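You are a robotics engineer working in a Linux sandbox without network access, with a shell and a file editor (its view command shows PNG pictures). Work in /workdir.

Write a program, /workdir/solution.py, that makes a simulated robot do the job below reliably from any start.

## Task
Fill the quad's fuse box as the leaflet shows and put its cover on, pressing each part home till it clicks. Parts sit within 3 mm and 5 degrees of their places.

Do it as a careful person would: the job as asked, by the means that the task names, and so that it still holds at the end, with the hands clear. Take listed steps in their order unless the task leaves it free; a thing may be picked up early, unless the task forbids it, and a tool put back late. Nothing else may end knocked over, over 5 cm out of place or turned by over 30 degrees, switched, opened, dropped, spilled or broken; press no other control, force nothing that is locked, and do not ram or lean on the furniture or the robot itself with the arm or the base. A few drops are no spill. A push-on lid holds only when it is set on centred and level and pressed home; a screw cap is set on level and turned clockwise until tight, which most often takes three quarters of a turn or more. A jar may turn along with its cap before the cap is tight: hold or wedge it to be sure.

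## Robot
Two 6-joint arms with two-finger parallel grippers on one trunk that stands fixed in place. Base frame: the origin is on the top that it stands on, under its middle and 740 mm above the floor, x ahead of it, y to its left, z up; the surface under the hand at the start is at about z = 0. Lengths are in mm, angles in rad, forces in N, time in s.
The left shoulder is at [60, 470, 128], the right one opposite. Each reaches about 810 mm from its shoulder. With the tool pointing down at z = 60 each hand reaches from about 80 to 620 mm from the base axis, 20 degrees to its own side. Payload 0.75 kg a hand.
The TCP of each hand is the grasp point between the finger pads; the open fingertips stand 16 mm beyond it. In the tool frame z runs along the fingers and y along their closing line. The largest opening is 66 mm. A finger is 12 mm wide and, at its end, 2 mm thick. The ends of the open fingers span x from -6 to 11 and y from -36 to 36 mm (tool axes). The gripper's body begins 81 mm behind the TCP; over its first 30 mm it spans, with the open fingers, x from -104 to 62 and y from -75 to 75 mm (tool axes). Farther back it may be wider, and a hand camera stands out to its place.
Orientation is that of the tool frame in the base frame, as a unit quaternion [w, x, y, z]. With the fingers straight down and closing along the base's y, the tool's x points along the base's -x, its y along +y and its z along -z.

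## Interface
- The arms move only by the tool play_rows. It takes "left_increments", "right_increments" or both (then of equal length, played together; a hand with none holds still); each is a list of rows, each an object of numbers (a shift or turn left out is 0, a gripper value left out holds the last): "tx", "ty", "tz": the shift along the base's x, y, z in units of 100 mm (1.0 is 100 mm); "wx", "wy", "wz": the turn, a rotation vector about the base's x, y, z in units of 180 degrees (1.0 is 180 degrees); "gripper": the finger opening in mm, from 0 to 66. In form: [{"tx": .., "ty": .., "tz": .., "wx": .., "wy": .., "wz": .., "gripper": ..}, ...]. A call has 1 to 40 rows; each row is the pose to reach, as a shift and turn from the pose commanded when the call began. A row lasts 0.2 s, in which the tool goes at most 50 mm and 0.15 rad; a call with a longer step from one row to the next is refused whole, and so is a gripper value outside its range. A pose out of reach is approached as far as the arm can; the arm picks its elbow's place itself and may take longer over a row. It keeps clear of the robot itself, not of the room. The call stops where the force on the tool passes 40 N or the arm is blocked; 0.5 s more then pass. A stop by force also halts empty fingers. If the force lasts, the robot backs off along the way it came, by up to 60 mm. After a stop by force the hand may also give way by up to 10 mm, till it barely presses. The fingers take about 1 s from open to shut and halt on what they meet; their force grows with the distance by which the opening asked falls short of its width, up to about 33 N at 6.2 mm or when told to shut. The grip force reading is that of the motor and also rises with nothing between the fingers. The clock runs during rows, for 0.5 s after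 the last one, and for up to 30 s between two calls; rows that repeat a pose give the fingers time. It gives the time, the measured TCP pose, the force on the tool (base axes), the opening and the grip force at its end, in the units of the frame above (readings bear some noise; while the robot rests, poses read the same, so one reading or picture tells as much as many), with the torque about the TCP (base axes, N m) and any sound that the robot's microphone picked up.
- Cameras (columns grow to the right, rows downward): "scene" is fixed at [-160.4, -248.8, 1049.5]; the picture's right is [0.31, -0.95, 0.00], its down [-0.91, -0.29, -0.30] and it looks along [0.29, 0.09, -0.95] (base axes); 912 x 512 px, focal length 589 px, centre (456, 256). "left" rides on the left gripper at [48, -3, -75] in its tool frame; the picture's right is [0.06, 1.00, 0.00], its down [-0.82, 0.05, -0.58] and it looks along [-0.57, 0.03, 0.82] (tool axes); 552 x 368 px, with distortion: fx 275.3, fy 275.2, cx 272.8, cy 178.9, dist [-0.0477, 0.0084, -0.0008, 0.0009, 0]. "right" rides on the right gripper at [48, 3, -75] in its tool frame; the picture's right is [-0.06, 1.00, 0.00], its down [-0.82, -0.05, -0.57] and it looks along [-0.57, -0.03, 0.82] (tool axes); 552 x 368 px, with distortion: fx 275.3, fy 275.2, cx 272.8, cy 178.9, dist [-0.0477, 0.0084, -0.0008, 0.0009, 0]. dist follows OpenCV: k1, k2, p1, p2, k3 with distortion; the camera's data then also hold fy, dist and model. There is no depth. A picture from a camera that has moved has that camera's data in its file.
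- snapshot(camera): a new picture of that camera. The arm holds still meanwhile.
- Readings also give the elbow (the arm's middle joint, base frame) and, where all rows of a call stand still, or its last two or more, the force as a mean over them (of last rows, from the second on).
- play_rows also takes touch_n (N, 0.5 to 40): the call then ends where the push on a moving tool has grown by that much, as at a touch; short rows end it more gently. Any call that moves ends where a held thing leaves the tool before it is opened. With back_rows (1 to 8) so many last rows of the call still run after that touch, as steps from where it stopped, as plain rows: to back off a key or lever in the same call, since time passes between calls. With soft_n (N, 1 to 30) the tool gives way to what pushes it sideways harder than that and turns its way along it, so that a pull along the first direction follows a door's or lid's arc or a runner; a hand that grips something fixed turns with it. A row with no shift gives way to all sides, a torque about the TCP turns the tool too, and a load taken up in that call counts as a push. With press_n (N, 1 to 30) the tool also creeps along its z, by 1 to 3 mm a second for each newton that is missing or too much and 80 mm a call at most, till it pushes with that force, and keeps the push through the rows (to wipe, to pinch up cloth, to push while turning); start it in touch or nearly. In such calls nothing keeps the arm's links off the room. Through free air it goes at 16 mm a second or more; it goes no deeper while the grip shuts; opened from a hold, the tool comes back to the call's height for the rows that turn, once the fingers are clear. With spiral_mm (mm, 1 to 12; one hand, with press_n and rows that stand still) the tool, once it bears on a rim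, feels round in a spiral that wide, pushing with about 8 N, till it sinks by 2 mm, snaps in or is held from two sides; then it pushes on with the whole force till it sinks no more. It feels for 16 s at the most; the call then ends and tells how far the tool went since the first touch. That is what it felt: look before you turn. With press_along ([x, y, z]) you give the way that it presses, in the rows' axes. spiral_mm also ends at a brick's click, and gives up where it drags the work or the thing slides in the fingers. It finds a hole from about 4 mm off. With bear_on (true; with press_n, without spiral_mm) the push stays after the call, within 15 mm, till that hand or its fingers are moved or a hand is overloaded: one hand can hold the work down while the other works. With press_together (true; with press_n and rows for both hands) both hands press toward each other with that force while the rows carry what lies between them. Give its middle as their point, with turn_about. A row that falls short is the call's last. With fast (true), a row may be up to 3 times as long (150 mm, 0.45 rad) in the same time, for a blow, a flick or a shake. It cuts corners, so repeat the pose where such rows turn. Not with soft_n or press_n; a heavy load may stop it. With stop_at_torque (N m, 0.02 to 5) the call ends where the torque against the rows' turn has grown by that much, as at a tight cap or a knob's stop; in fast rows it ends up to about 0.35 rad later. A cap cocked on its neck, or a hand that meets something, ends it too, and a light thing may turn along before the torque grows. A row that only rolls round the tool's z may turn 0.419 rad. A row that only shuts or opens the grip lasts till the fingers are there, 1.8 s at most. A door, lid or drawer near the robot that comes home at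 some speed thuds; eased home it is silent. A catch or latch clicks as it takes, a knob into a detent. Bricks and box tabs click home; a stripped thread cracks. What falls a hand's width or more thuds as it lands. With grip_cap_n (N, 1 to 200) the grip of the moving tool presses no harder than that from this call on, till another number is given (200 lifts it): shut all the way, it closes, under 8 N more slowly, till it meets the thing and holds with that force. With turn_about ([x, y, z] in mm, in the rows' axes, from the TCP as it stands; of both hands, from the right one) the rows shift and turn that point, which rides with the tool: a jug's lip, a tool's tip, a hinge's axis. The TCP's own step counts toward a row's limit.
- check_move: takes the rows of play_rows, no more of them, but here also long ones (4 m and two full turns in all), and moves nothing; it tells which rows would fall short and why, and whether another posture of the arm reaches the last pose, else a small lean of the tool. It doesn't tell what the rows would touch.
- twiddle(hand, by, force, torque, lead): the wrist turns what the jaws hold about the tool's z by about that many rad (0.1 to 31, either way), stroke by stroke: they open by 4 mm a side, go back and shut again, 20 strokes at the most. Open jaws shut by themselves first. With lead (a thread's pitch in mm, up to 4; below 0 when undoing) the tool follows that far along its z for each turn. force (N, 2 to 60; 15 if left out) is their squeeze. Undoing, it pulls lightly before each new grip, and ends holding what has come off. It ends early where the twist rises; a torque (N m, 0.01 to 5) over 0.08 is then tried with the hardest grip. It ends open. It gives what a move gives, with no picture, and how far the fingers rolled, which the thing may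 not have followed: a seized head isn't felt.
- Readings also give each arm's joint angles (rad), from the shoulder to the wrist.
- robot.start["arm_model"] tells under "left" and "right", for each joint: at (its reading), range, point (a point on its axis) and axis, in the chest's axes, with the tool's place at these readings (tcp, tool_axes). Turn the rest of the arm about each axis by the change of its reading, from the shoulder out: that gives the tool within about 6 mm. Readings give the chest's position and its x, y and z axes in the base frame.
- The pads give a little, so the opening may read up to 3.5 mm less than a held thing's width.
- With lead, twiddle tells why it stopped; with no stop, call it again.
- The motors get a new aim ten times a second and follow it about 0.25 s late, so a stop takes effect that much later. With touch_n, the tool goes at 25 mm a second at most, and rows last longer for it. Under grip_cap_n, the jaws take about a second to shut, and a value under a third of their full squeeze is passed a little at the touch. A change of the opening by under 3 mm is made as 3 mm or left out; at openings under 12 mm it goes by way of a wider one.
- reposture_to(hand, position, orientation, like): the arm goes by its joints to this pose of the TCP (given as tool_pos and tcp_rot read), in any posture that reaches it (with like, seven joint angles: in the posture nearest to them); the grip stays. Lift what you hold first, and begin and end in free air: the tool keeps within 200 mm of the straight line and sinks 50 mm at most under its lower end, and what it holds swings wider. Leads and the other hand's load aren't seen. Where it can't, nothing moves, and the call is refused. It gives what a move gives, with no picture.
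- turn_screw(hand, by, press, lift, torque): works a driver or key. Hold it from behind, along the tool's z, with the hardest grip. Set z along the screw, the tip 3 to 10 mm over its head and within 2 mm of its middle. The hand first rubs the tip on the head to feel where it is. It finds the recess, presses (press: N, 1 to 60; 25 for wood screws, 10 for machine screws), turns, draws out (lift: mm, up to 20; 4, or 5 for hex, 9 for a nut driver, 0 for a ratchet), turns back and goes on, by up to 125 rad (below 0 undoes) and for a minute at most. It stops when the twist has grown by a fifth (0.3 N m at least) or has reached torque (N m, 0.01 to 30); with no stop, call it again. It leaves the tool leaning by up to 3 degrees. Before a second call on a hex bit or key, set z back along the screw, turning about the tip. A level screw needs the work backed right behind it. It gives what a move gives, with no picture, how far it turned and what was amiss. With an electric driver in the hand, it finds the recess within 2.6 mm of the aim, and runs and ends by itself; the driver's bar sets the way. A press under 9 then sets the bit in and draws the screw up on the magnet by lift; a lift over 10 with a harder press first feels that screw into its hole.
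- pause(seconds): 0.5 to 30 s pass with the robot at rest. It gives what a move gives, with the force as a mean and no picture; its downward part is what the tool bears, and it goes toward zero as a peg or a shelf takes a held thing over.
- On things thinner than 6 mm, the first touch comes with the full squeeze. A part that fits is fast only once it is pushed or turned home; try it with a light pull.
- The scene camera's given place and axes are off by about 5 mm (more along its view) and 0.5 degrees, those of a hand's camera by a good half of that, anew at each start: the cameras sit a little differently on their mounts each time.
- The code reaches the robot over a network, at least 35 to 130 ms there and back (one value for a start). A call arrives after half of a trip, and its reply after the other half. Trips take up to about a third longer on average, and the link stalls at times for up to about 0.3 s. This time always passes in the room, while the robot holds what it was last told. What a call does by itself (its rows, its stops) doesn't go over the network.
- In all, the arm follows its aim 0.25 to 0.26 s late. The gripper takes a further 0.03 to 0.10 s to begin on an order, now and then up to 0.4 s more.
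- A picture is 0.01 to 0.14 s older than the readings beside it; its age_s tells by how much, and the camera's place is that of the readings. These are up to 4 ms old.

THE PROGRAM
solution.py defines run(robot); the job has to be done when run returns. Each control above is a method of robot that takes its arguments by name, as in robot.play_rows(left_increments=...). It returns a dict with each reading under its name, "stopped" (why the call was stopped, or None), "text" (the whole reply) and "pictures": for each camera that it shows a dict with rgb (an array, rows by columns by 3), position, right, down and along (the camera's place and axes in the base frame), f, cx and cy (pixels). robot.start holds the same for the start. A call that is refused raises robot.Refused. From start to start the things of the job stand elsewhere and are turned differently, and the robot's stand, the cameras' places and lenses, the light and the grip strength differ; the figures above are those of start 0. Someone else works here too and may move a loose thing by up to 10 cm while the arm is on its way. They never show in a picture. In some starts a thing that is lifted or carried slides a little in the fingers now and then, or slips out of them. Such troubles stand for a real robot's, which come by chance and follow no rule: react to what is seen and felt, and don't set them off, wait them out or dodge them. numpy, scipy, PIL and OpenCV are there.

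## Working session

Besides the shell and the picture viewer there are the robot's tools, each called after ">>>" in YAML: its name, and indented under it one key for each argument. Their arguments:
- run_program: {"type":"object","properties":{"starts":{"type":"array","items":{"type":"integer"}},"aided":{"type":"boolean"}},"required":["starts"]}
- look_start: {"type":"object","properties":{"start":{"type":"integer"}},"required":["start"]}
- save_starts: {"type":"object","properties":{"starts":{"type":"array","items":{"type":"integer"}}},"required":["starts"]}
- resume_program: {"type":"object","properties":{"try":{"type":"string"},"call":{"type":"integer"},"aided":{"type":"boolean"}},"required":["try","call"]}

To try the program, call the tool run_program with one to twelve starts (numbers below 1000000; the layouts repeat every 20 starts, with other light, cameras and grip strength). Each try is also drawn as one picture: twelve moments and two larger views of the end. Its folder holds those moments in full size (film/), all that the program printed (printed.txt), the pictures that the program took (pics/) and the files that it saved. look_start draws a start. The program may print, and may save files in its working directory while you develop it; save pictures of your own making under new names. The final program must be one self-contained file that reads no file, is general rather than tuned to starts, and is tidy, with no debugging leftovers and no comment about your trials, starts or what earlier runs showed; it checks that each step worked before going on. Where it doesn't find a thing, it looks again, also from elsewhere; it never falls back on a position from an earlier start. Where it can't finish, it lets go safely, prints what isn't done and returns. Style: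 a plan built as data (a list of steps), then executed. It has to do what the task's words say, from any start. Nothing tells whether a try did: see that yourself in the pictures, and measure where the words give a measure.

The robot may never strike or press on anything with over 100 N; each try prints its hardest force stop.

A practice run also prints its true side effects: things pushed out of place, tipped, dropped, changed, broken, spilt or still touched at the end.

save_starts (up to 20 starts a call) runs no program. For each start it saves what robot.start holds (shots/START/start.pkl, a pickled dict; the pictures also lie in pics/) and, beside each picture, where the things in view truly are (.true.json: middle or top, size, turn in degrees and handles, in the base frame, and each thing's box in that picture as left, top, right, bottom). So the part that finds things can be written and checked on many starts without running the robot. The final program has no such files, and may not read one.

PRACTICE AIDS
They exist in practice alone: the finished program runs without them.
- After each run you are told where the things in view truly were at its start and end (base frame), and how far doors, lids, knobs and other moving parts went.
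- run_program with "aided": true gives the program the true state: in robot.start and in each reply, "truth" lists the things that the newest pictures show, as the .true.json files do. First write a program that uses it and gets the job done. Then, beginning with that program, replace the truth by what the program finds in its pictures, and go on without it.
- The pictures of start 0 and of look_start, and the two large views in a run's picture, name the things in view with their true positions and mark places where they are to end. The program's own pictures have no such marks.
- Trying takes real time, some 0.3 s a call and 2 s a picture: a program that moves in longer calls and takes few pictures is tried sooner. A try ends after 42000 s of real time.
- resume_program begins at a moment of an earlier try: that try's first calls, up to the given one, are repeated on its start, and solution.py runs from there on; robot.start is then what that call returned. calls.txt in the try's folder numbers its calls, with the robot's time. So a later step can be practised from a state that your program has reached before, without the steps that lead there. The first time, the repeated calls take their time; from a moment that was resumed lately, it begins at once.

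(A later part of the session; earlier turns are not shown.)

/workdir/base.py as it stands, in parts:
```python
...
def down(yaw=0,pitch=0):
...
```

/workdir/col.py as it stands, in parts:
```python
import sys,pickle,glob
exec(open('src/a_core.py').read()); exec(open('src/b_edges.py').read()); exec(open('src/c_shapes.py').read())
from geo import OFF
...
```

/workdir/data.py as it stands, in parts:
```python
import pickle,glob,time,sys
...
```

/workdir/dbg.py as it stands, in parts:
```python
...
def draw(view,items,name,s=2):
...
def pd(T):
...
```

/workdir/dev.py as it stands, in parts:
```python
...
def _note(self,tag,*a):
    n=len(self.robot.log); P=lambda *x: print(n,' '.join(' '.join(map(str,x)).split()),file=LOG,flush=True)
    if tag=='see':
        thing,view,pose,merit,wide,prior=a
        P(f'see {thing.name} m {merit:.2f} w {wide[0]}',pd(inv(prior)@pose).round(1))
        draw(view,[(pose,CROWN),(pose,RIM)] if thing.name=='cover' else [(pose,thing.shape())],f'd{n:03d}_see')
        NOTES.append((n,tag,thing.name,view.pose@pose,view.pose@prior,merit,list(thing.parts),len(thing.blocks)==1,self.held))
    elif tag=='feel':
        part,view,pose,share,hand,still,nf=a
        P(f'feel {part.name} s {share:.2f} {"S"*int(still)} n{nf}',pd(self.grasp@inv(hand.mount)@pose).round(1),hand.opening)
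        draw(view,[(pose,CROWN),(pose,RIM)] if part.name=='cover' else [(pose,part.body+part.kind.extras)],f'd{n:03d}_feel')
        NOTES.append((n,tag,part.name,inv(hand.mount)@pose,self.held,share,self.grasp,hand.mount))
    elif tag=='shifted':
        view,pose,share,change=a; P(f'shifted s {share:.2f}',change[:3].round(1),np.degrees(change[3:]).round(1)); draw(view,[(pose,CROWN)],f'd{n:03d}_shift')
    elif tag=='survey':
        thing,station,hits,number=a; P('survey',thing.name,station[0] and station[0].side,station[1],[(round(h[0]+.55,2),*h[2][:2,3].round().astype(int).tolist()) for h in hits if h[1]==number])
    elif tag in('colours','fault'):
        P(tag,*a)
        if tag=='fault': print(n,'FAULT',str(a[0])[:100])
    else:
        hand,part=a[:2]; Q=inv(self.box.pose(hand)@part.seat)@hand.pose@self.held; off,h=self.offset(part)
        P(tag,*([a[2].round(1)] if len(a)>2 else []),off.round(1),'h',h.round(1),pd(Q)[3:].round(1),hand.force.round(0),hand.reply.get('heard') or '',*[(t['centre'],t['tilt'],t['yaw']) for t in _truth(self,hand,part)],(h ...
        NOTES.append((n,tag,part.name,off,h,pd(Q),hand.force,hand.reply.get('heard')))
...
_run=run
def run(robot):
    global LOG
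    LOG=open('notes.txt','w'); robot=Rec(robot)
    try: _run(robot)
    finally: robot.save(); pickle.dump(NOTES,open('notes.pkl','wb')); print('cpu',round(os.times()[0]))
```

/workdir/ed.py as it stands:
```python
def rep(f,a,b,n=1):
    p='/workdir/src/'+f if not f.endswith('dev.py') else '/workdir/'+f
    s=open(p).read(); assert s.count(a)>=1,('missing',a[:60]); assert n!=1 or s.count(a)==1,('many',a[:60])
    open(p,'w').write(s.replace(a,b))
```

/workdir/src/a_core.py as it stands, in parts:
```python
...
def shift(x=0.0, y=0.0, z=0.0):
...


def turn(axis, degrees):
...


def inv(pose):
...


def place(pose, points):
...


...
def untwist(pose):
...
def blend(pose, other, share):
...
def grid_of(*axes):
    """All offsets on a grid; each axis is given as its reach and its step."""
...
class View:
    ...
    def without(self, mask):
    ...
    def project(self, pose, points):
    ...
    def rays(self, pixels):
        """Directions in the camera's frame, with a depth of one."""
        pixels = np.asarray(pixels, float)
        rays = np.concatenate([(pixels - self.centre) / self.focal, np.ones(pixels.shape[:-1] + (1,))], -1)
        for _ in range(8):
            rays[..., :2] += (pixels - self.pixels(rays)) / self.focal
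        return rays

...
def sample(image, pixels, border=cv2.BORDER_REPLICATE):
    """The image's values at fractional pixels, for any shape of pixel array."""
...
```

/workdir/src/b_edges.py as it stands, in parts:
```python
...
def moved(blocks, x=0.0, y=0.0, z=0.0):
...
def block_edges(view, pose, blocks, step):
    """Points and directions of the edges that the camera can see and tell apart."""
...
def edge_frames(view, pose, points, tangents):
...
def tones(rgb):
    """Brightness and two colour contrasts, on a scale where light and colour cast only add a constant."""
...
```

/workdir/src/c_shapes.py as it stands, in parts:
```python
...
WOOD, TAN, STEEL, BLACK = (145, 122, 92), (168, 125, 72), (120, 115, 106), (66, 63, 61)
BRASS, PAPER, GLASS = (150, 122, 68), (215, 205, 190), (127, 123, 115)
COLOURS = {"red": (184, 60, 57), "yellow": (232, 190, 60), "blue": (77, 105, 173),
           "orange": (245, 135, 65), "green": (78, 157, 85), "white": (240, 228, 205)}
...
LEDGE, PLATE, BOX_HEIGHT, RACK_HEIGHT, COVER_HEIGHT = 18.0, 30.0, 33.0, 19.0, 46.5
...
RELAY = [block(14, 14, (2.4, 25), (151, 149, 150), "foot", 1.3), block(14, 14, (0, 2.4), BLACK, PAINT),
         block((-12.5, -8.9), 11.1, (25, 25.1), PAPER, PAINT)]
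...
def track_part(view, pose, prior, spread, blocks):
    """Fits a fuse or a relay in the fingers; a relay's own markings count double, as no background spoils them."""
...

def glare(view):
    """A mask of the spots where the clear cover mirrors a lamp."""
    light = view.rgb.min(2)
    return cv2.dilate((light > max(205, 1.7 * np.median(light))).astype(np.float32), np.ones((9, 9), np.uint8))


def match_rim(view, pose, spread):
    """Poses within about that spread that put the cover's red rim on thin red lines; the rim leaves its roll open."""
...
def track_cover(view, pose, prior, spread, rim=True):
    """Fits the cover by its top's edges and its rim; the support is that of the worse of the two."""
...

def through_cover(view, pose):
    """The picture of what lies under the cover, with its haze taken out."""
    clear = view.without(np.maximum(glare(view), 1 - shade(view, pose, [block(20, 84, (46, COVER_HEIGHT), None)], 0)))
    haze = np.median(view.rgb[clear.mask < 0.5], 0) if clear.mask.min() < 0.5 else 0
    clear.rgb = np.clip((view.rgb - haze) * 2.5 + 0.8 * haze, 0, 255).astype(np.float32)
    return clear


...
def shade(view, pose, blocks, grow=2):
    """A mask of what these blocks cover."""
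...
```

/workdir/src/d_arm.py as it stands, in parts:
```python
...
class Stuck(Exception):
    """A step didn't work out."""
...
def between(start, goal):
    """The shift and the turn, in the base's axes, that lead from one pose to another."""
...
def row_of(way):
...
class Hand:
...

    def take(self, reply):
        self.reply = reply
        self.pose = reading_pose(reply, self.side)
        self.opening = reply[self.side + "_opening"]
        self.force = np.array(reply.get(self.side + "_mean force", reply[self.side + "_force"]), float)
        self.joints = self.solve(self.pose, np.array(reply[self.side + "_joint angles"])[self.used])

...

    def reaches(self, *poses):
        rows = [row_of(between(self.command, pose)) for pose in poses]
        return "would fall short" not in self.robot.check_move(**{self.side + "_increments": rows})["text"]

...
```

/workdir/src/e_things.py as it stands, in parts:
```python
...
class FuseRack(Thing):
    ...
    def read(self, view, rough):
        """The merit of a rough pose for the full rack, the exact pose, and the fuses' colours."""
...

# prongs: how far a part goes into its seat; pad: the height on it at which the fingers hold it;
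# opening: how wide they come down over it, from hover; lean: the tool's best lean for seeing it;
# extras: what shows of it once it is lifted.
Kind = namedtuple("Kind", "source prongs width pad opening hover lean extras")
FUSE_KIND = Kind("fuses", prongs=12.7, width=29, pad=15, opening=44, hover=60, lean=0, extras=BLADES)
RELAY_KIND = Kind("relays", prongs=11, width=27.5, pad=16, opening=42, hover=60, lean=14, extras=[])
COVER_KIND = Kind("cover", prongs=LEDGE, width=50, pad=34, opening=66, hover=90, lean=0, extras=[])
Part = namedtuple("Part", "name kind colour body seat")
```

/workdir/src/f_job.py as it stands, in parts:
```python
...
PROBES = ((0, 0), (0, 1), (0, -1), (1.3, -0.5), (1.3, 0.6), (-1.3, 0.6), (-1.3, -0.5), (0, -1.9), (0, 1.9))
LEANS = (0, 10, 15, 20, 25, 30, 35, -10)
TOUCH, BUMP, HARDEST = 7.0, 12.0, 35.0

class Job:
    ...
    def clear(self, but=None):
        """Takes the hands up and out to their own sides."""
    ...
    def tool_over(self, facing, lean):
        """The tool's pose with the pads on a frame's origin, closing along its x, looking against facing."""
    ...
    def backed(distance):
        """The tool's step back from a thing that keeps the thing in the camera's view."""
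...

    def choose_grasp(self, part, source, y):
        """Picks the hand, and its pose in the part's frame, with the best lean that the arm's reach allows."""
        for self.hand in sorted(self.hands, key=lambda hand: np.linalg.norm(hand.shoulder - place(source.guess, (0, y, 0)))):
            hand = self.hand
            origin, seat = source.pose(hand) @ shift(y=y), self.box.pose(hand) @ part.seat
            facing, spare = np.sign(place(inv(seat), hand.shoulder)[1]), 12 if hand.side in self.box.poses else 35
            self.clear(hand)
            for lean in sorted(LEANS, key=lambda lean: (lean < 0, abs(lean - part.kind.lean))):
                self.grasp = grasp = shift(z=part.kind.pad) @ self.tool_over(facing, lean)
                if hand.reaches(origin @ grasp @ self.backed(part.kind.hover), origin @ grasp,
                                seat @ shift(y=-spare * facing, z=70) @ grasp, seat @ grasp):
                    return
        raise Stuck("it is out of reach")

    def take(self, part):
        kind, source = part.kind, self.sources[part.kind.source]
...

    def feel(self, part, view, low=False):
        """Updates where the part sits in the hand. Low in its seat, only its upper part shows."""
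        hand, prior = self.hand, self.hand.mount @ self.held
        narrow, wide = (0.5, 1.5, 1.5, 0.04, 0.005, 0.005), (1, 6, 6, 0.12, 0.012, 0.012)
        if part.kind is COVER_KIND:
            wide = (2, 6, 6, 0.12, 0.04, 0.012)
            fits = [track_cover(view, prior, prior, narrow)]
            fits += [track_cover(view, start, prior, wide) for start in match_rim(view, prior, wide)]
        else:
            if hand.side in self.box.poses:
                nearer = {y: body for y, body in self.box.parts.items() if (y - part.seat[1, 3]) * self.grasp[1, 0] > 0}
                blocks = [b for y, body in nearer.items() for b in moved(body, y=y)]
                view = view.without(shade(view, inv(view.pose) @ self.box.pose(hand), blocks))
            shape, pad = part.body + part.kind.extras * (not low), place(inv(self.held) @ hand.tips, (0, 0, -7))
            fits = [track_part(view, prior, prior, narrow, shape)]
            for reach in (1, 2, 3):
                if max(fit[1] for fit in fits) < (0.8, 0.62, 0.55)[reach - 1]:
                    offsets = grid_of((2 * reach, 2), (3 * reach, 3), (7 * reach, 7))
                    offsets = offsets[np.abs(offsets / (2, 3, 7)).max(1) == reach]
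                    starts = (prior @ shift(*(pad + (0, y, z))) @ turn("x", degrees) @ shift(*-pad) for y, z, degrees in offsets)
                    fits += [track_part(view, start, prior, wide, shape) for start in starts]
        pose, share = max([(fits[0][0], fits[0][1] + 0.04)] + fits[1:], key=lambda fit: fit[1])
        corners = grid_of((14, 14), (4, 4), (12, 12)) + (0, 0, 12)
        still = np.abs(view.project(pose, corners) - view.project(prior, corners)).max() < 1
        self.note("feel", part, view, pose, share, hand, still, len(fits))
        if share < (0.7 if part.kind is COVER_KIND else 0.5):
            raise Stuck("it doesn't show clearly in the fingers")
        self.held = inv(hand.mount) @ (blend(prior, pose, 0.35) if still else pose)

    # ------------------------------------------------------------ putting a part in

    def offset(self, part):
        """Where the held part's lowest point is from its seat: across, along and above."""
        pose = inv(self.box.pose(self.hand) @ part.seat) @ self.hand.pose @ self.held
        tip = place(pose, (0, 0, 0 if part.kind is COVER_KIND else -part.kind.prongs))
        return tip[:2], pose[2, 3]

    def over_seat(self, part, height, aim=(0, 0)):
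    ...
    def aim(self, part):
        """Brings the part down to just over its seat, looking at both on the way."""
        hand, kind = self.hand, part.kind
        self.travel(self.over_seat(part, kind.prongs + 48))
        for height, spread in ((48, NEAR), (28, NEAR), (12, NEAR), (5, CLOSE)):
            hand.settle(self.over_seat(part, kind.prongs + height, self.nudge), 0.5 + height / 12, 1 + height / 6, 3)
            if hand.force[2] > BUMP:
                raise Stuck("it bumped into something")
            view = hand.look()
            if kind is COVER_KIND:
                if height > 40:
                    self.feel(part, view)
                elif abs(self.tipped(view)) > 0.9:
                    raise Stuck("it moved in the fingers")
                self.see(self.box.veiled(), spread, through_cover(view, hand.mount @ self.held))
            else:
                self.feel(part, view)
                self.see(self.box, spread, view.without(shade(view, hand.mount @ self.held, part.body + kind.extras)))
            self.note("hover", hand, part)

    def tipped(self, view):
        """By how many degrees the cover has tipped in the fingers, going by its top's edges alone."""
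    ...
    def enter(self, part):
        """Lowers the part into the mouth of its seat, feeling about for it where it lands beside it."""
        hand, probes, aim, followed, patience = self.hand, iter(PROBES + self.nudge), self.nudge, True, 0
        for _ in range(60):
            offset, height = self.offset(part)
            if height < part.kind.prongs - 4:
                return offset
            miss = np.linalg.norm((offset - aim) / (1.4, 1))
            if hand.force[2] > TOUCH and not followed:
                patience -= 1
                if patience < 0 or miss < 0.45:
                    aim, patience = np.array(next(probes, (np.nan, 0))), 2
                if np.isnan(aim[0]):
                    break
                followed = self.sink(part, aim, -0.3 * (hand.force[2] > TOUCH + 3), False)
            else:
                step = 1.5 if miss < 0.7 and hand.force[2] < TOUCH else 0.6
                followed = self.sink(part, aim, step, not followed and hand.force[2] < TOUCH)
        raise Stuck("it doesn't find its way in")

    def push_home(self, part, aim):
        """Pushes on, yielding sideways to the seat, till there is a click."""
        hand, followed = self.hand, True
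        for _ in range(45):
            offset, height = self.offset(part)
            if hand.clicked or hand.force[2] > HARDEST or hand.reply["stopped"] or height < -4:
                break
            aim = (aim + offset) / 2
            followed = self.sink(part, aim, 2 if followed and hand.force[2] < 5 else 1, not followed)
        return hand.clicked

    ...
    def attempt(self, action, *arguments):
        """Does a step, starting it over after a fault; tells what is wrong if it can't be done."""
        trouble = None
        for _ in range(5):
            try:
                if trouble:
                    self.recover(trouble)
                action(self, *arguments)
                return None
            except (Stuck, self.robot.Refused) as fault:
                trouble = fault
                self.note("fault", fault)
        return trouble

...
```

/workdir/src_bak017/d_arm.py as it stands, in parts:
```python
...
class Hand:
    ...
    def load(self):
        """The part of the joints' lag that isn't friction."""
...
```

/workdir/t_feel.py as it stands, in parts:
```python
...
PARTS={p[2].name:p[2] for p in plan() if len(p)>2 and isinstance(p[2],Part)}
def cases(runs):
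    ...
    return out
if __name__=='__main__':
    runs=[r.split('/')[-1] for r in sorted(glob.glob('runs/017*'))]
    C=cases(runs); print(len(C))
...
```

```bash
cd /workdir && cat > t_feel2.py <<'E'
exec(open('t_feel.py').read().split("if __name__")[0])
runs=[r.split('/')[-1] for r in sorted(glob.glob('runs/017*'))]
C=cases(runs); D={}
for run,n,name,i,v,ref,got,s,grasp in C:
    if 'fuse' not in name or i>3: continue
    f=lambda pts: tones(np.median(sample(v.rgb,v.project(ref,pts)),0))
    y=np.sign(inv(ref)[1,3])
    D.setdefault(name,[]).append(np.r_[f(grid_of((9,3),(0,1),(5,2.5))+(0,3.35*y,8)),f(grid_of((9,1),(3,1),(0,1))+(0,0,21.4))])
for k,d in D.items():
    d=np.array(d); print(k,tones(COLOURS[k.split()[0]]),'\n  min',d.min(0),'\n  med',np.median(d,0),'\n  max',d.max(0))
print(tones([WOOD,TAN,BRASS,BLACK]))
ims=[]
for n in (139,143,292,296):
    import os
    f=[x for x in sorted(glob.glob('runs/017_start34/d*_feel.jpg')) if int(x.split('/d')[-1][:3])>=n][0]
    im=cv2.imread(f); c=im[40:440,340:760].copy(); cv2.putText(c,f[-12:],(5,20),0,.7,(255,255,255),2); ims.append(c)
cv2.imwrite('v/a.png',np.hstack(ims))
E
python t_feel2.py; grep -E "feel (green|winch)|lifted" runs/017_start34/notes.txt | cut -c1-140 | sed -n 3,22p
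```

```text
yellow fuse [3.02 0.19 1.13] 
  min [2.35 0.2  1.61 2.45 0.11 0.68] 
  med [2.5  0.23 2.07 2.56 0.18 1.17] 
  max [2.69 0.3  2.48 2.9  0.24 1.95]
red fuse [2.76 1.   0.54] 
  min [2.25 1.   0.69 2.27 0.77 0.32] 
  med [2.38 1.21 0.76 2.38 1.11 0.56] 
  max [2.51 1.37 0.87 2.62 1.4  0.71]
green fuse [ 2.84 -0.63  0.24] 
  min [ 2.16 -1.06  0.28  2.25 -0.88  0.04] 
  med [ 2.37 -0.89  0.35  2.45 -0.71  0.17] 
  max [ 2.49 -0.67  0.47  2.82 -0.45  0.39]
orange fuse [2.98 0.56 0.93] 
  min [2.29 0.52 0.95 2.36 0.48 0.78] 
  med [2.41 0.67 1.98 2.56 0.58 0.9 ] 
  max [2.66 0.74 2.24 2.7  0.66 1.66]
blue fuse [ 2.89 -0.27 -0.59] 
  min [ 2.4  -0.46 -0.83  2.47 -0.54 -0.9 ] 
  med [ 2.54 -0.34 -0.72  2.53 -0.48 -0.84] 
  max [ 2.65 -0.21 -0.52  2.66 -0.23 -0.6 ]
[[2.92 0.16 0.33]
 [2.91 0.27 0.63]
 [2.87 0.19 0.61]
 [2.59 0.04 0.05]]
139 feel green fuse s 0.88 S n1 [-0. -0. -0.3 -0.1 -0.2 0.1] 28.3
139 lifted [-17.1 317.1] h 43.7 [ 0. -0.5 -0.7] [ 0. -0. -3.] ([275.0, 165.0, 87.0], 0, -90.0)
143 feel green fuse s 0.67 n27 [-0.1 -0.4 -3.9 -1.2 -0.2 -0. ] 28.3
145 feel green fuse s 0.70 S n27 [-0.1 -0.4 -3.9 -1.2 -0.1 -0.1] 28.3
148 feel green fuse s 0.74 n27 [ 0.2 -0.8 -4.2 -1. -0.7 0.6] 28.3
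150 feel green fuse s 0.69 S n27 [ 0.2 -0.9 -4.2 -1.1 -0.7 0.6] 28.3
158 feel green fuse s 0.80 n27 [ 0.2 -1. -3.8 -2.9 -0.9 0.6] 28.3
191 lifted [ -6.2 142.5] h 41.4 [-0.1 3.3 -0.6] [-0. -1. -2.] ([276.0, 8.0, 81.0], 1, -90.0)
241 lifted [-20. 323.7] h 41.1 [-0.3 0.5 -1.4] [-0. 0. -3.] ([275.0, 207.0, 86.0], 0, -90.0)
292 feel winch relay s 0.87 n1 [-0. -0.5 -0.3 -0.3 -0.2 -0. ] 26.9
292 lifted [ -21.4 -145.7] h 42.2 [-1.7 -0.4 2.4] [ 1. -0. -3.] ([252.0, -326.0, 86.0], 1, -90.0)
296 feel winch relay s 0.76 n27 [ 0.2 -0.4 -1.9 0.6 -0.5 -0.1] 26.9
298 feel winch relay s 0.79 S n27 [ 0. -0.3 -2.3 0.5 -0.3 -0.1] 26.9
301 feel winch relay s 0.72 S n27 [ 0. -0.3 -2.1 0.9 -0.3 -0.2] 26.9
303 feel winch relay s 0.71 S n27 [ 0.2 -0.4 -1.9 1. -0.5 -0.1] 26.9
314 feel winch relay s 0.69 S n27 [ 0.2 -0.3 -1.8 1.2 -0.6 -0.2] 26.9
348 lifted [ -36.5 -173. ] h 40.7 [0.7 0.9 0.1] [ 1. 0. -3.] ([254.0, -386.0, 90.0], 0, -90.0)
405 lifted [ 29.8 -277.8] h 33.9 [0.8 1. 1.3] [ 0. -0. -4.] ([324.0, -427.0, 86.0], 0, -89.0)
```

View /workdir/v/a.png

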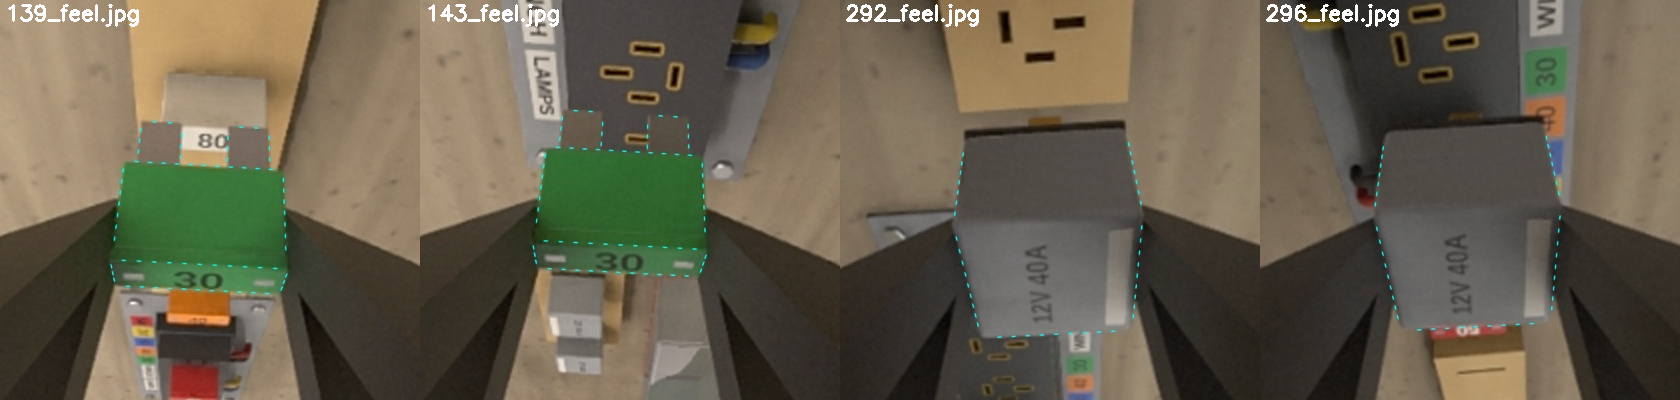

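```bash
cd /workdir && python - <<'E'
from ed import rep
rep('c_shapes.py','''def glare(view):''','''def tint(view, colour):
    """For each pixel, from 0 to 1, how well it has the hue of that strong colour."""
    seen, wanted = tones(view.rgb)[..., 1:] @ (1, 1j), tones(colour)[1:] @ (1, 1j)
    ratio = seen / wanted
    return (np.clip((ratio.real - 0.4) / 0.35, 0, 1) * np.exp(-(np.angle(ratio) / 0.45) ** 4)).astype(np.float32)


def outlined(view, pose, blocks, tinted):
    """How well, up to 1, a shape's outline has its own colour just inside and another just outside."""
    here, _, normal, _ = edge_frames(view, pose, *block_edges(view, pose, blocks, 1.5))
    sides = here + np.array([-2.5, 2.5])[:, None, None] * normal
    inward = np.diff(sample(shade(view, pose, blocks, 0), sides), axis=0)[0]
    keep = (np.abs(inward) > 0.8) & (sample(view.mask, sides).max(0) < 0.5)
    return float((inward * np.diff(sample(tinted, sides), axis=0)[0])[keep].sum() / max(keep.sum(), 1))


def find_held(view, prior, pad, body, extras):
    """Finds a fuse or relay that may have slid, or tipped about the pads. Gives the fit's merit too."""
    narrow, wide = (0.5, 1.5, 1.5, 0.04, 0.005, 0.005), (1, 6, 6, 0.12, 0.012, 0.012)
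    tinted = None if body is RELAY else tint(view, body[0].colour)

    def fit(start, spread):
        pose, merit = track_part(view, start, prior, spread, body + extras)
        if tinted is not None:
            merit = (merit + outlined(view, pose, body, tinted)) / 2
        return merit + 0.04 * (spread is narrow) - 0.25 * abs(untwist(inv(prior) @ pose)[3]), merit, pose

    fits = [fit(prior, narrow)]
    for reach, enough in ((1, 0.78), (2, 0.64), (3, 0.55)):
        if max(one[1] for one in fits) < enough:
            offsets = grid_of((2 * reach, 2), (3 * reach, 3), (7 * reach, 7))
            for y, z, degrees in offsets[np.abs(offsets / (2, 3, 7)).max(1) == reach]:
                fits.append(fit(prior @ shift(*(pad + (0, y, z))) @ turn("x", degrees) @ shift(*-pad), wide))
    return max(fits, key=lambda one: one[0])[:0:-1]


def glare(view):''')
E
cat > t_feel3.py <<'E'
exec(open('t_feel.py').read().split("if __name__")[0])
from multiprocessing import Pool
runs=[r.split('/')[-1] for r in sorted(glob.glob('runs/017*'))]
C=cases(runs); corners = grid_of((14, 14), (4, 4), (12, 12)) + (0, 0, 12)
def one(j):
    run,n,name,i,v,ref,got,s,grasp=C[j]; part=PARTS[name]; rng=np.random.default_rng(j); out=[]
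    if i==0 and '34' in run: return []
    for mode in (0,1):
        prior=ref if mode==0 else ref@shift(0,rng.normal(0,1),15+rng.uniform(1,6))@turn('x',rng.normal(0,4))@shift(z=-15)
        pose,m=find_held(v,prior,np.array([0,0,15.]),part.body,part.kind.extras*(i<5))
        d=inv(ref)@pose
        out.append((mode,run,n,name,i,m,place(d,(0,0,-12))[1],d[2,3],pd(d)[3],round(np.degrees(np.arccos(-grasp[2,2])))))
    return out
t=time.time()
with Pool(2) as p: R=[x for r in p.map(one,range(len(C))) for x in r]
print(time.time()-t)
for mode in (0,1):
  for kind in ('fuse','relay'):
    r=[x for x in R if x[0]==mode and kind in x[3] and x[4]<5]; a=np.array([x[5:9] for x in r])
    print(mode,kind,'merit',np.percentile(a[:,0],[0,5,50]),'rms',np.sqrt((a[:,1:]**2).mean(0)),'max',abs(a[:,1:]).max(0))
for x in R:
    if x[5]<.58 or abs(x[6])>(1.2 if x[4]==5 else .7) or abs(x[8])>3.3: print(*x[:5],np.array(x[5:]))
E
OMP_NUM_THREADS=1 python t_feel3.py
```

```text
125.12073850631714
0 fuse merit [0.53 0.69 0.78] rms [0.23 0.33 0.49] max [1.49 2.03 2.28]
0 relay merit [0.62 0.66 0.73] rms [0.09 0.14 0.16] max [0.28 0.43 0.47]
1 fuse merit [0.53 0.69 0.78] rms [0.22 0.36 0.54] max [0.71 2.05 1.71]
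1 relay merit [0.62 0.66 0.73] rms [0.17 0.36 0.41] max [0.91 2.41 2.44]
1 017_start21 205 orange fuse 5 [ 0.7   1.54 -0.18  2.78  0.  ]
1 017_start26 323 winch relay 3 [ 0.63 -0.91  2.41  1.65 15.  ]
0 017_start31 142 green fuse 4 [ 0.53 -0.6   0.29 -1.15 30.  ]
1 017_start31 142 green fuse 4 [ 0.53 -0.58  0.31 -1.16 30.  ]
0 017_start31 144 green fuse 5 [  0.52 -11.31   1.62 -25.74  30.  ]
1 017_start31 144 green fuse 5 [  0.52 -11.28   1.63 -25.73  30.  ]
0 017_start32 162 green fuse 4 [ 0.63  1.49  0.61  1.09 30.  ]
0 017_start32 337 blue fuse 5 [  0.68  -6.46  -0.26 -13.2   20.  ]
1 017_start32 337 blue fuse 5 [  0.67  -6.59  -0.45 -13.02  20.  ]
0 017_start34 262 blue fuse 5 [  0.69  -7.09   1.45 -16.93  25.  ]
1 017_start34 262 blue fuse 5 [ 0.55  2.15  4.54  5.89 25.  ]
1 017_start36 96 red fuse 4 [ 0.86  0.71  1.13 -0.27 10.  ]
0 017_start36 105 red fuse 5 [ 0.82  1.59  1.64  1.03 10.  ]
1 017_start36 105 red fuse 5 [ 0.82  1.64  1.74  0.98 10.  ]
0 017_start36 168 green fuse 5 [ 0.76  1.97  0.61  3.11 30.  ]
1 017_start36 168 green fuse 5 [ 0.78  2.52  1.63  1.31 30.  ]
0 017_start36 268 blue fuse 5 [ 0.8  -2.63 -0.58 -3.98 20.  ]
1 017_start36 268 blue fuse 5 [ 0.8  -2.63 -0.58 -3.98 20.  ]
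```

```bash
cd /workdir && cat > t_feel4.py <<'E'
exec(open('t_feel.py').read().split("if __name__")[0])
want=[('017_start31',142),('017_start31',144),('017_start32',162),('017_start32',337),('017_start34',262),('017_start36',105),('017_start36',168),('017_start36',268)]
C=cases(sorted({w[0] for w in want})); ims=[]
for run,n,name,i,v,ref,got,s,grasp in C:
    if (run,n) in want:
        part=PARTS[name]; ex=part.kind.extras*(i<5)
        pose,m=find_held(v,ref,np.array([0,0,15.]),part.body,ex)
        ti=tint(v,part.body[0].colour)
        p0,m0=track_part(v,ref,ref,(0.5, 1.5, 1.5, 0.04, 0.005, 0.005),part.body+ex)
        print(run,n,'narrow',round(m0,2),round(outlined(v,p0,part.body,ti),2),'best',round(m,2),round(outlined(v,pose,part.body,ti),2))
        c=draw(v,[(ref,part.body),(pose,part.body+ex)],None)[60:400,400:720].copy(); cv2.putText(c,run[-2:]+' '+str(n),(5,20),0,.7,(255,255,255),2); ims.append(c[...,::-1])
cv2.imwrite('v/a.png',np.vstack([np.hstack(ims[i:i+4]) for i in (0,4)]))
E
python t_feel4.py
```

```text
017_start31 142 narrow 0.64 0.42 best 0.53 0.42
017_start31 144 narrow 0.26 0.33 best 0.52 0.37
017_start32 162 narrow 0.46 0.81 best 0.63 0.81
017_start32 337 narrow 0.55 0.6 best 0.68 0.81
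017_start34 262 narrow 0.65 0.48 best 0.69 0.78
017_start36 105 narrow 0.72 0.91 best 0.82 0.91
017_start36 168 narrow 0.64 0.87 best 0.76 0.87
017_start36 268 narrow 0.6 0.64 best 0.8 0.84
```

View /workdir/v/a.png

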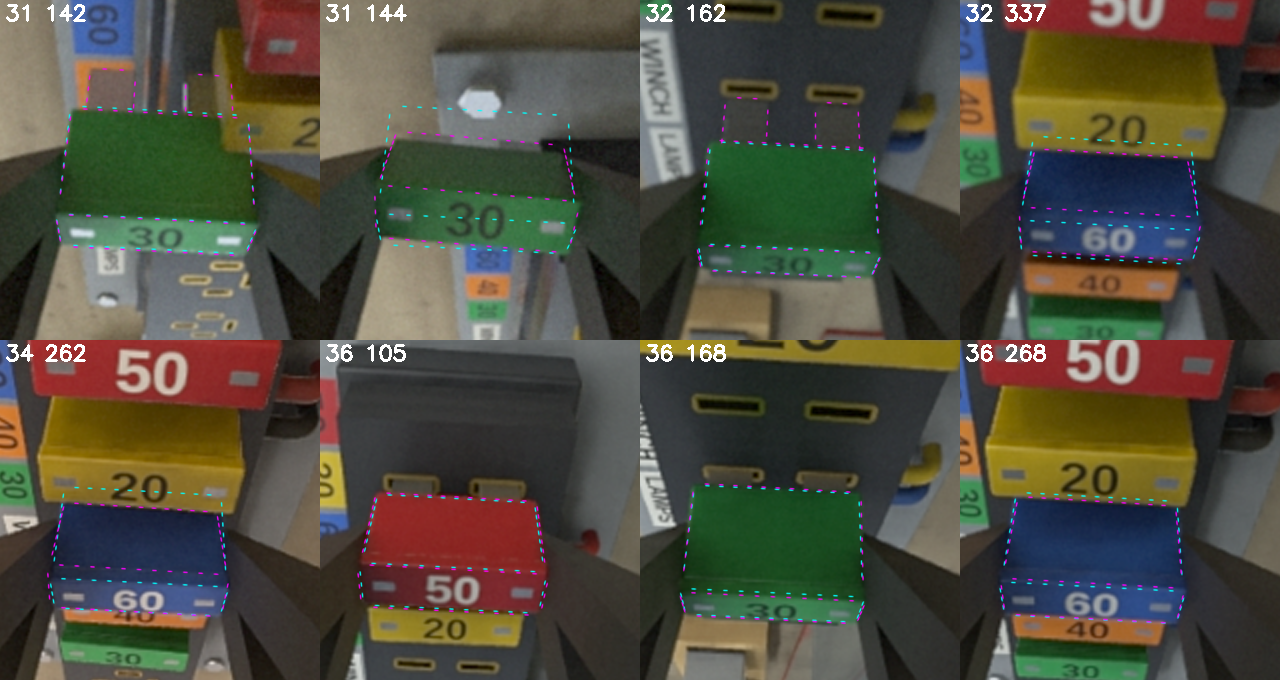

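```bash
cd /workdir && for s in 21 24 32 34 36 22; do echo == $s; awk '/feel cover/{f=1} f' runs/017_start$s/notes.txt | grep -E "feel|shifted|fault|relaxed" | cut -c1-110; done
```

```text
== 21
398 feel cover s 1.00 S n8 [-0.1 -0.1 0.8 -0.2 0.2 0.2] 49.0
402 feel cover s 0.84 n8 [-0.2 -0.7 0.7 0.2 0.3 0.2] 49.0
404 shifted s 0.91 [0. 0.1 0. ] [-0.1 0. -0. ]
406 shifted s 0.92 [0. 0.1 0. ] [-0. 0. -0.]
409 shifted s 0.89 [ 0. -0. 0.] [-0. 0. -0.]
420 shifted s 0.94 [ 0. -1. -0.1] [ 0.2 -0. -0.2]
432 relaxed [1.3 0.7] h 0.2 [ 0.1 -0.1 0.1] [ 1. 4. -2.] ([128.0, -100.0, 40.0], 0, -90.0)
== 24
407 feel cover s 1.01 n8 [-0. -1.3 -0.9 -0.3 0. -0.5] 49.1
411 feel cover s 0.97 S n8 [-0.1 -1.5 -0.9 -0.2 0. -0.5] 49.1
413 shifted s 0.97 [-0. 0.2 -0.1] [ 0. 0. -0.]
415 shifted s 0.99 [ 0. 0.1 -0. ] [ 0. 0. -0.1]
417 shifted s 0.97 [ 0.1 -0. -0.3] [0.4 0.1 0.1]
428 shifted s 0.96 [ 0.1 -0.6 -0.3] [-2.1 -0. -0.4]
435 relaxed [-0.1 -0.9] h 3.5 [-0.1 -0.5 0.4] [-1. 4. -2.] ([128.0, -100.0, 40.0], 0, -90.0)
== 32
471 feel cover s 1.01 n8 [ 0. -1.3 1.1 0.2 0.1 0.2] 49.1
475 feel cover s 1.02 S n8 [-0. -1.1 1.4 -0. -0. 0.1] 49.1
477 shifted s 0.94 [-0.1 -0.2 0.2] [-0. -0. -0.]
480 shifted s 0.92 [ 0. -0.4 0.1] [ 0.2 -0. 0.1]
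483 shifted s 0.95 [-0. -0.1 0.2] [-0.1 -0. -0.1]
491 shifted s 0.96 [ 0.1 -0.8 -0.2] [-1.3 -0. -0.5]
504 relaxed [ 0.5 -1.1] h 0.6 [-0. 0.2 0.2] [-0. -2. -3.] ([278.0, -150.0, 40.0], 0, -90.0)
== 34
405 feel cover s 1.00 n8 [ 0.1 0.5 1.8 0.2 -0.2 -0. ] 49.3
409 feel cover s 1.03 n8 [ 0.1 0.7 2. -0.2 -0.4 -0. ] 49.3
411 shifted s 0.98 [ 0.1 0.5 -0. ] [-0.1 0.1 -0.2]
413 shifted s 0.97 [ 0.1 0.2 -0.2] [ 0.2 0.1 -0.1]
416 shifted s 0.97 [ 0.1 0.5 -0. ] [-0.1 0.1 -0.2]
426 shifted s 0.95 [ 0.1 0.6 -0.2] [1.6 0.1 0. ]
427 fault it caught on the box's edge
433 feel cover s 0.99 S n8 [ 0.1 1. 2. 1.2 -0.4 -0. ] 49.3
435 shifted s 0.97 [0. 0.7 0. ] [ 0.7 0. -0.1]
437 shifted s 0.91 [ 0.1 0.6 -0.1] [ 0.8 0.1 -0.1]
439 shifted s 0.96 [ 0.1 0.3 -0.3] [ 1.2 0.1 -0. ]
439 fault it moved in the fingers
445 feel cover s 1.00 n8 [ 0.1 1.3 1.9 1.1 -0.4 -0.1] 49.3
447 shifted s 0.97 [0. 0.3 0. ] [-0.1 0. -0.1]
449 shifted s 0.96 [ 0.1 0.1 -0.2] [ 0.3 0.1 -0. ]
451 shifted s 0.98 [ 0.1 0.2 -0.3] [0.3 0.1 0. ]
458 shifted s 0.96 [ 0.1 0.3 -0.3] [0.3 0.1 0. ]
468 relaxed [-1.2 2.2] h 0.4 [ 0.3 -0. 0.2] [-1. -1. -2.] ([278.0, -150.0, 40.0], 0, -90.0)
== 36
405 feel cover s 0.98 n8 [-0. -1.8 0.6 1. -0.1 0.6] 49.0
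409 feel cover s 0.96 S n8 [-0.1 -1.9 0.7 0.8 -0.1 0.6] 49.0
411 shifted s 0.97 [0. 0.3 0. ] [-0.1 -0. -0.1]
413 shifted s 0.99 [0. 0.2 0.1] [-0.1 0. -0.1]
415 shifted s 0.97 [ 0. -0.9 -0.2] [-1. 0. -0.4]
415 fault it moved in the fingers
421 feel cover s 0.93 S n8 [-0. -2.1 0.7 1. -0.1 0.6] 49.0
423 shifted s 0.99 [0. 0.3 0. ] [-0.1 0. -0.2]
425 shifted s 0.97 [0. 0.2 0.1] [-0.1 0. -0.2]
427 shifted s 0.99 [0. 0.2 0. ] [-0.1 -0. -0.2]
435 shifted s 0.99 [ 0.1 -1. -0.2] [-0.7 -0. -0.4]
449 relaxed [-0.4 0.3] h -0.2 [-0. 0. 0.] [ 0. 1. -0.] ([278.0, -150.0, 40.0], 0, -90.0)
== 22
405 feel cover s 1.02 n8 [-0. -0.6 -0.3 -0.3 0.1 0.2] 49.1
409 feel cover s 0.98 n8 [ 0.2 -0.4 -7.4 0.5 -0.2 -0.1] 49.1
411 shifted s 0.96 [ 0. 0.1 -0. ] [ 0.2 0. -0. ]
414 shifted s 0.97 [ 0. 0.4 -0.1] [0.2 0. 0. ]
416 shifted s 0.93 [-0. 0.4 0.1] [ 0.1 -0. -0. ]
426 shifted s 0.95 [-0. 0.4 -0.1] [0.2 0. 0. ]
437 relaxed [1.1 1.2] h 0.7 [ 0.1 0. -0. ] [ 0. 0. -8.] ([128.0, -100.0, 40.0], 0, -90.0)
```

```bash
cd /workdir && python - <<'E'
from ed import rep
s=open('src/f_job.py').read()
a=s.index('    def choose_grasp'); b=s.index('    def take(self')
s=s[:a]+'''    def choose_grasp(self, part, source, y):
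        """Picks the hand, and its pose in the part's frame, with the best lean that leaves some reach to spare."""
        hands = sorted(self.hands, key=lambda hand: np.linalg.norm(hand.shoulder - place(source.guess, (0, y, 0))))
        leans = sorted(LEANS, key=lambda lean: (lean < 0, abs(lean - part.kind.lean)))
        for hand, spare, lean in itertools.product(hands, (22, 8), leans):
            self.clear(hand)
            origin, seat = source.pose(hand) @ shift(y=y), self.box.pose(hand) @ part.seat
            self.hand = hand
            self.grasp = shift(z=part.kind.pad) @ self.tool_over(np.sign(place(inv(seat), hand.shoulder)[1]), lean)
            if hand.reaches(origin @ self.grasp @ self.backed(part.kind.hover), origin @ self.grasp,
                            seat @ shift(z=70) @ self.grasp, seat @ self.grasp, spare=spare):
                return
        raise Stuck("it is out of reach")

'''+s[b:]
a=s.index('    def feel(self'); b=s.index('    # ------------------------------------------------------------ putting a part in')
s=s[:a]+'''    def feel(self, part, view, low=False):
        """Updates where the part sits in the hand. Low in its seat little of it shows, so it counts for less."""
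        hand, prior = self.hand, self.hand.mount @ self.held
        if part.kind is COVER_KIND:
            pose, merit = find_held_cover(view, prior)
        else:
            if hand.side in self.box.poses:
                nearer = {y: body for y, body in self.box.parts.items() if (y - part.seat[1, 3]) * self.grasp[1, 0] > 0}
                blocks = [b for y, body in nearer.items() for b in moved(body, y=y)]
                view = view.without(shade(view, inv(view.pose) @ self.box.pose(hand), blocks, 3))
            pad = place(inv(self.held) @ hand.tips, (0, 0, -7))
            pose, merit = find_held(view, prior, pad, part.body, part.kind.extras * (not low))
        corners = grid_of((14, 14), (4, 4), (12, 12)) + (0, 0, 12)
        still = np.abs(view.project(pose, corners) - view.project(prior, corners)).max() < 1
        self.note("feel", part, view, pose, merit, hand, still)
        if merit < (0.7 if part.kind is COVER_KIND else 0.5):
            raise Stuck("it doesn't show clearly in the fingers")
        share = 0.35 if still else 1
        if low:
            share = min(share, np.radians(4) / (abs(untwist(inv(prior) @ pose)[3]) + 1e-6))
        self.held = inv(hand.mount) @ blend(prior, pose, share)

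'''+s[b:]
open('src/f_job.py','w').write(s)
rep('f_job.py','LEANS = (0, 10, 15,','LEANS = (0, 5, 10, 15,')
rep('f_job.py','elif abs(self.tipped(view)) > 0.9:','elif abs(self.tipped(view)) > 1.5:')
rep('f_job.py','if height < part.kind.prongs - 4:','if height < part.kind.prongs - part.kind.entry:')
rep('f_job.py','''            if hand.clicked or hand.force[2] > HARDEST or hand.reply["stopped"] or height < -4:
                break
''','''            jammed = hand.force[2] > HARDEST or np.linalg.norm(hand.force[:2]) > SIDEWAYS or hand.reply["stopped"]
            if hand.clicked or jammed or height < -4:
                break
''')
rep('f_job.py','TOUCH, BUMP, HARDEST = 7.0, 12.0, 35.0','TOUCH, BUMP, SIDEWAYS, HARDEST = 7.0, 12.0, 27.0, 35.0')
rep('f_job.py','for _ in range(5):\n            try:','for _ in range(8):\n            try:')
rep('e_things.py','''# prongs: how far a part goes into its seat; pad:''','''# prongs: how far a part goes into its seat; entry: how far in it surely has found the way; pad:''')
rep('e_things.py','"source prongs width','"source prongs entry width')
rep('e_things.py','prongs=12.7, ','prongs=12.7, entry=4, ')
rep('e_things.py','prongs=11, ','prongs=11, entry=4, ')
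rep('e_things.py','prongs=LEDGE, ','prongs=LEDGE, entry=7, ')
rep('d_arm.py','''    def reaches(self, *poses):
        rows = [row_of(between(self.command, pose)) for pose in poses]
''','''    def reaches(self, *poses, spare=20):
        """Whether the arm reaches these poses, even if they lie that much nearer or farther."""
        rows = []
        for pose, extra in itertools.product(poses, (-spare, spare)):
            away = pose[:2, 3] - self.shoulder[:2]
            rows.append(row_of(between(self.command, shift(*(extra * away / np.linalg.norm(away))) @ pose)))
''')
rep('c_shapes.py','''def through_cover(''','''def find_held_cover(view, prior):
    """Finds the cover in the fingers, where it may have slid down. Gives the fit's merit too."""
    pose, merit = track_cover(view, prior, prior, (0.5, 1.5, 1.5, 0.04, 0.005, 0.005))
    fits, wide = [(merit + 0.04, pose)], (2, 6, 6, 0.12, 0.04, 0.012)
    for slide in (0, 7, 14):
        if slide == 0 or max(one[0] for one in fits) < 0.9:
            starts = match_rim(view, prior @ shift(z=-slide), wide)
            fits += [track_cover(view, start, prior, wide)[::-1] for start in starts]
    return max(fits, key=lambda one: one[0])[::-1]


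def through_cover(''')
rep('dev.py',"part,view,pose,share,hand,still,nf=a","part,view,pose,share,hand,still=a")
rep('dev.py',''' {"S"*int(still)} n{nf}',''',''' {"S"*int(still)}',''')
rep('dev.py',"share,self.grasp,hand.mount))","share,self.grasp,hand.mount,np.packbits(view.mask>.5)))")
rep('dev.py',"    try: _run(robot)\n","    try: _run(robot); robot.snapshot(camera='scene')\n")
E
sh build.sh; python - <<'E'
import pickle
start,log=pickle.load(open('/workdir/runs/017_start21/log.pkl','rb'))
print(start['truth'][:3]); print([t['name'] for t in start['truth']])
E
```

```text
[{'name': 'yellow maxi fuse', 'centre': [128.0, 100.0, 23.0], 'size': [9.0, 29.0, 34.0], 'yaw': -90.0, 'tilt': 0, 'foot_top_z': [6.0, 41.0]}, {'name': 'green maxi fuse', 'centre': [128.0, 220.0, 23.0], 'size': [9.0, 29.0, 34.0], 'yaw': -90.0, 'tilt': 0, 'foot_top_z': [6.0, 41.0]}, {'name': 'orange maxi fuse', 'centre': [128.0, 60.0, 23.0], 'size': [9.0, 29.0, 34.0], 'yaw': -90.0, 'tilt': 0, 'foot_top_z': [6.0, 41.0]}]
['yellow maxi fuse', 'green maxi fuse', 'orange maxi fuse', 'red maxi fuse', 'blue maxi fuse', 'cube relay', 'cube relay', 'clear fuse cover', 'fuse box leaflet', 'white maxi fuse']
```

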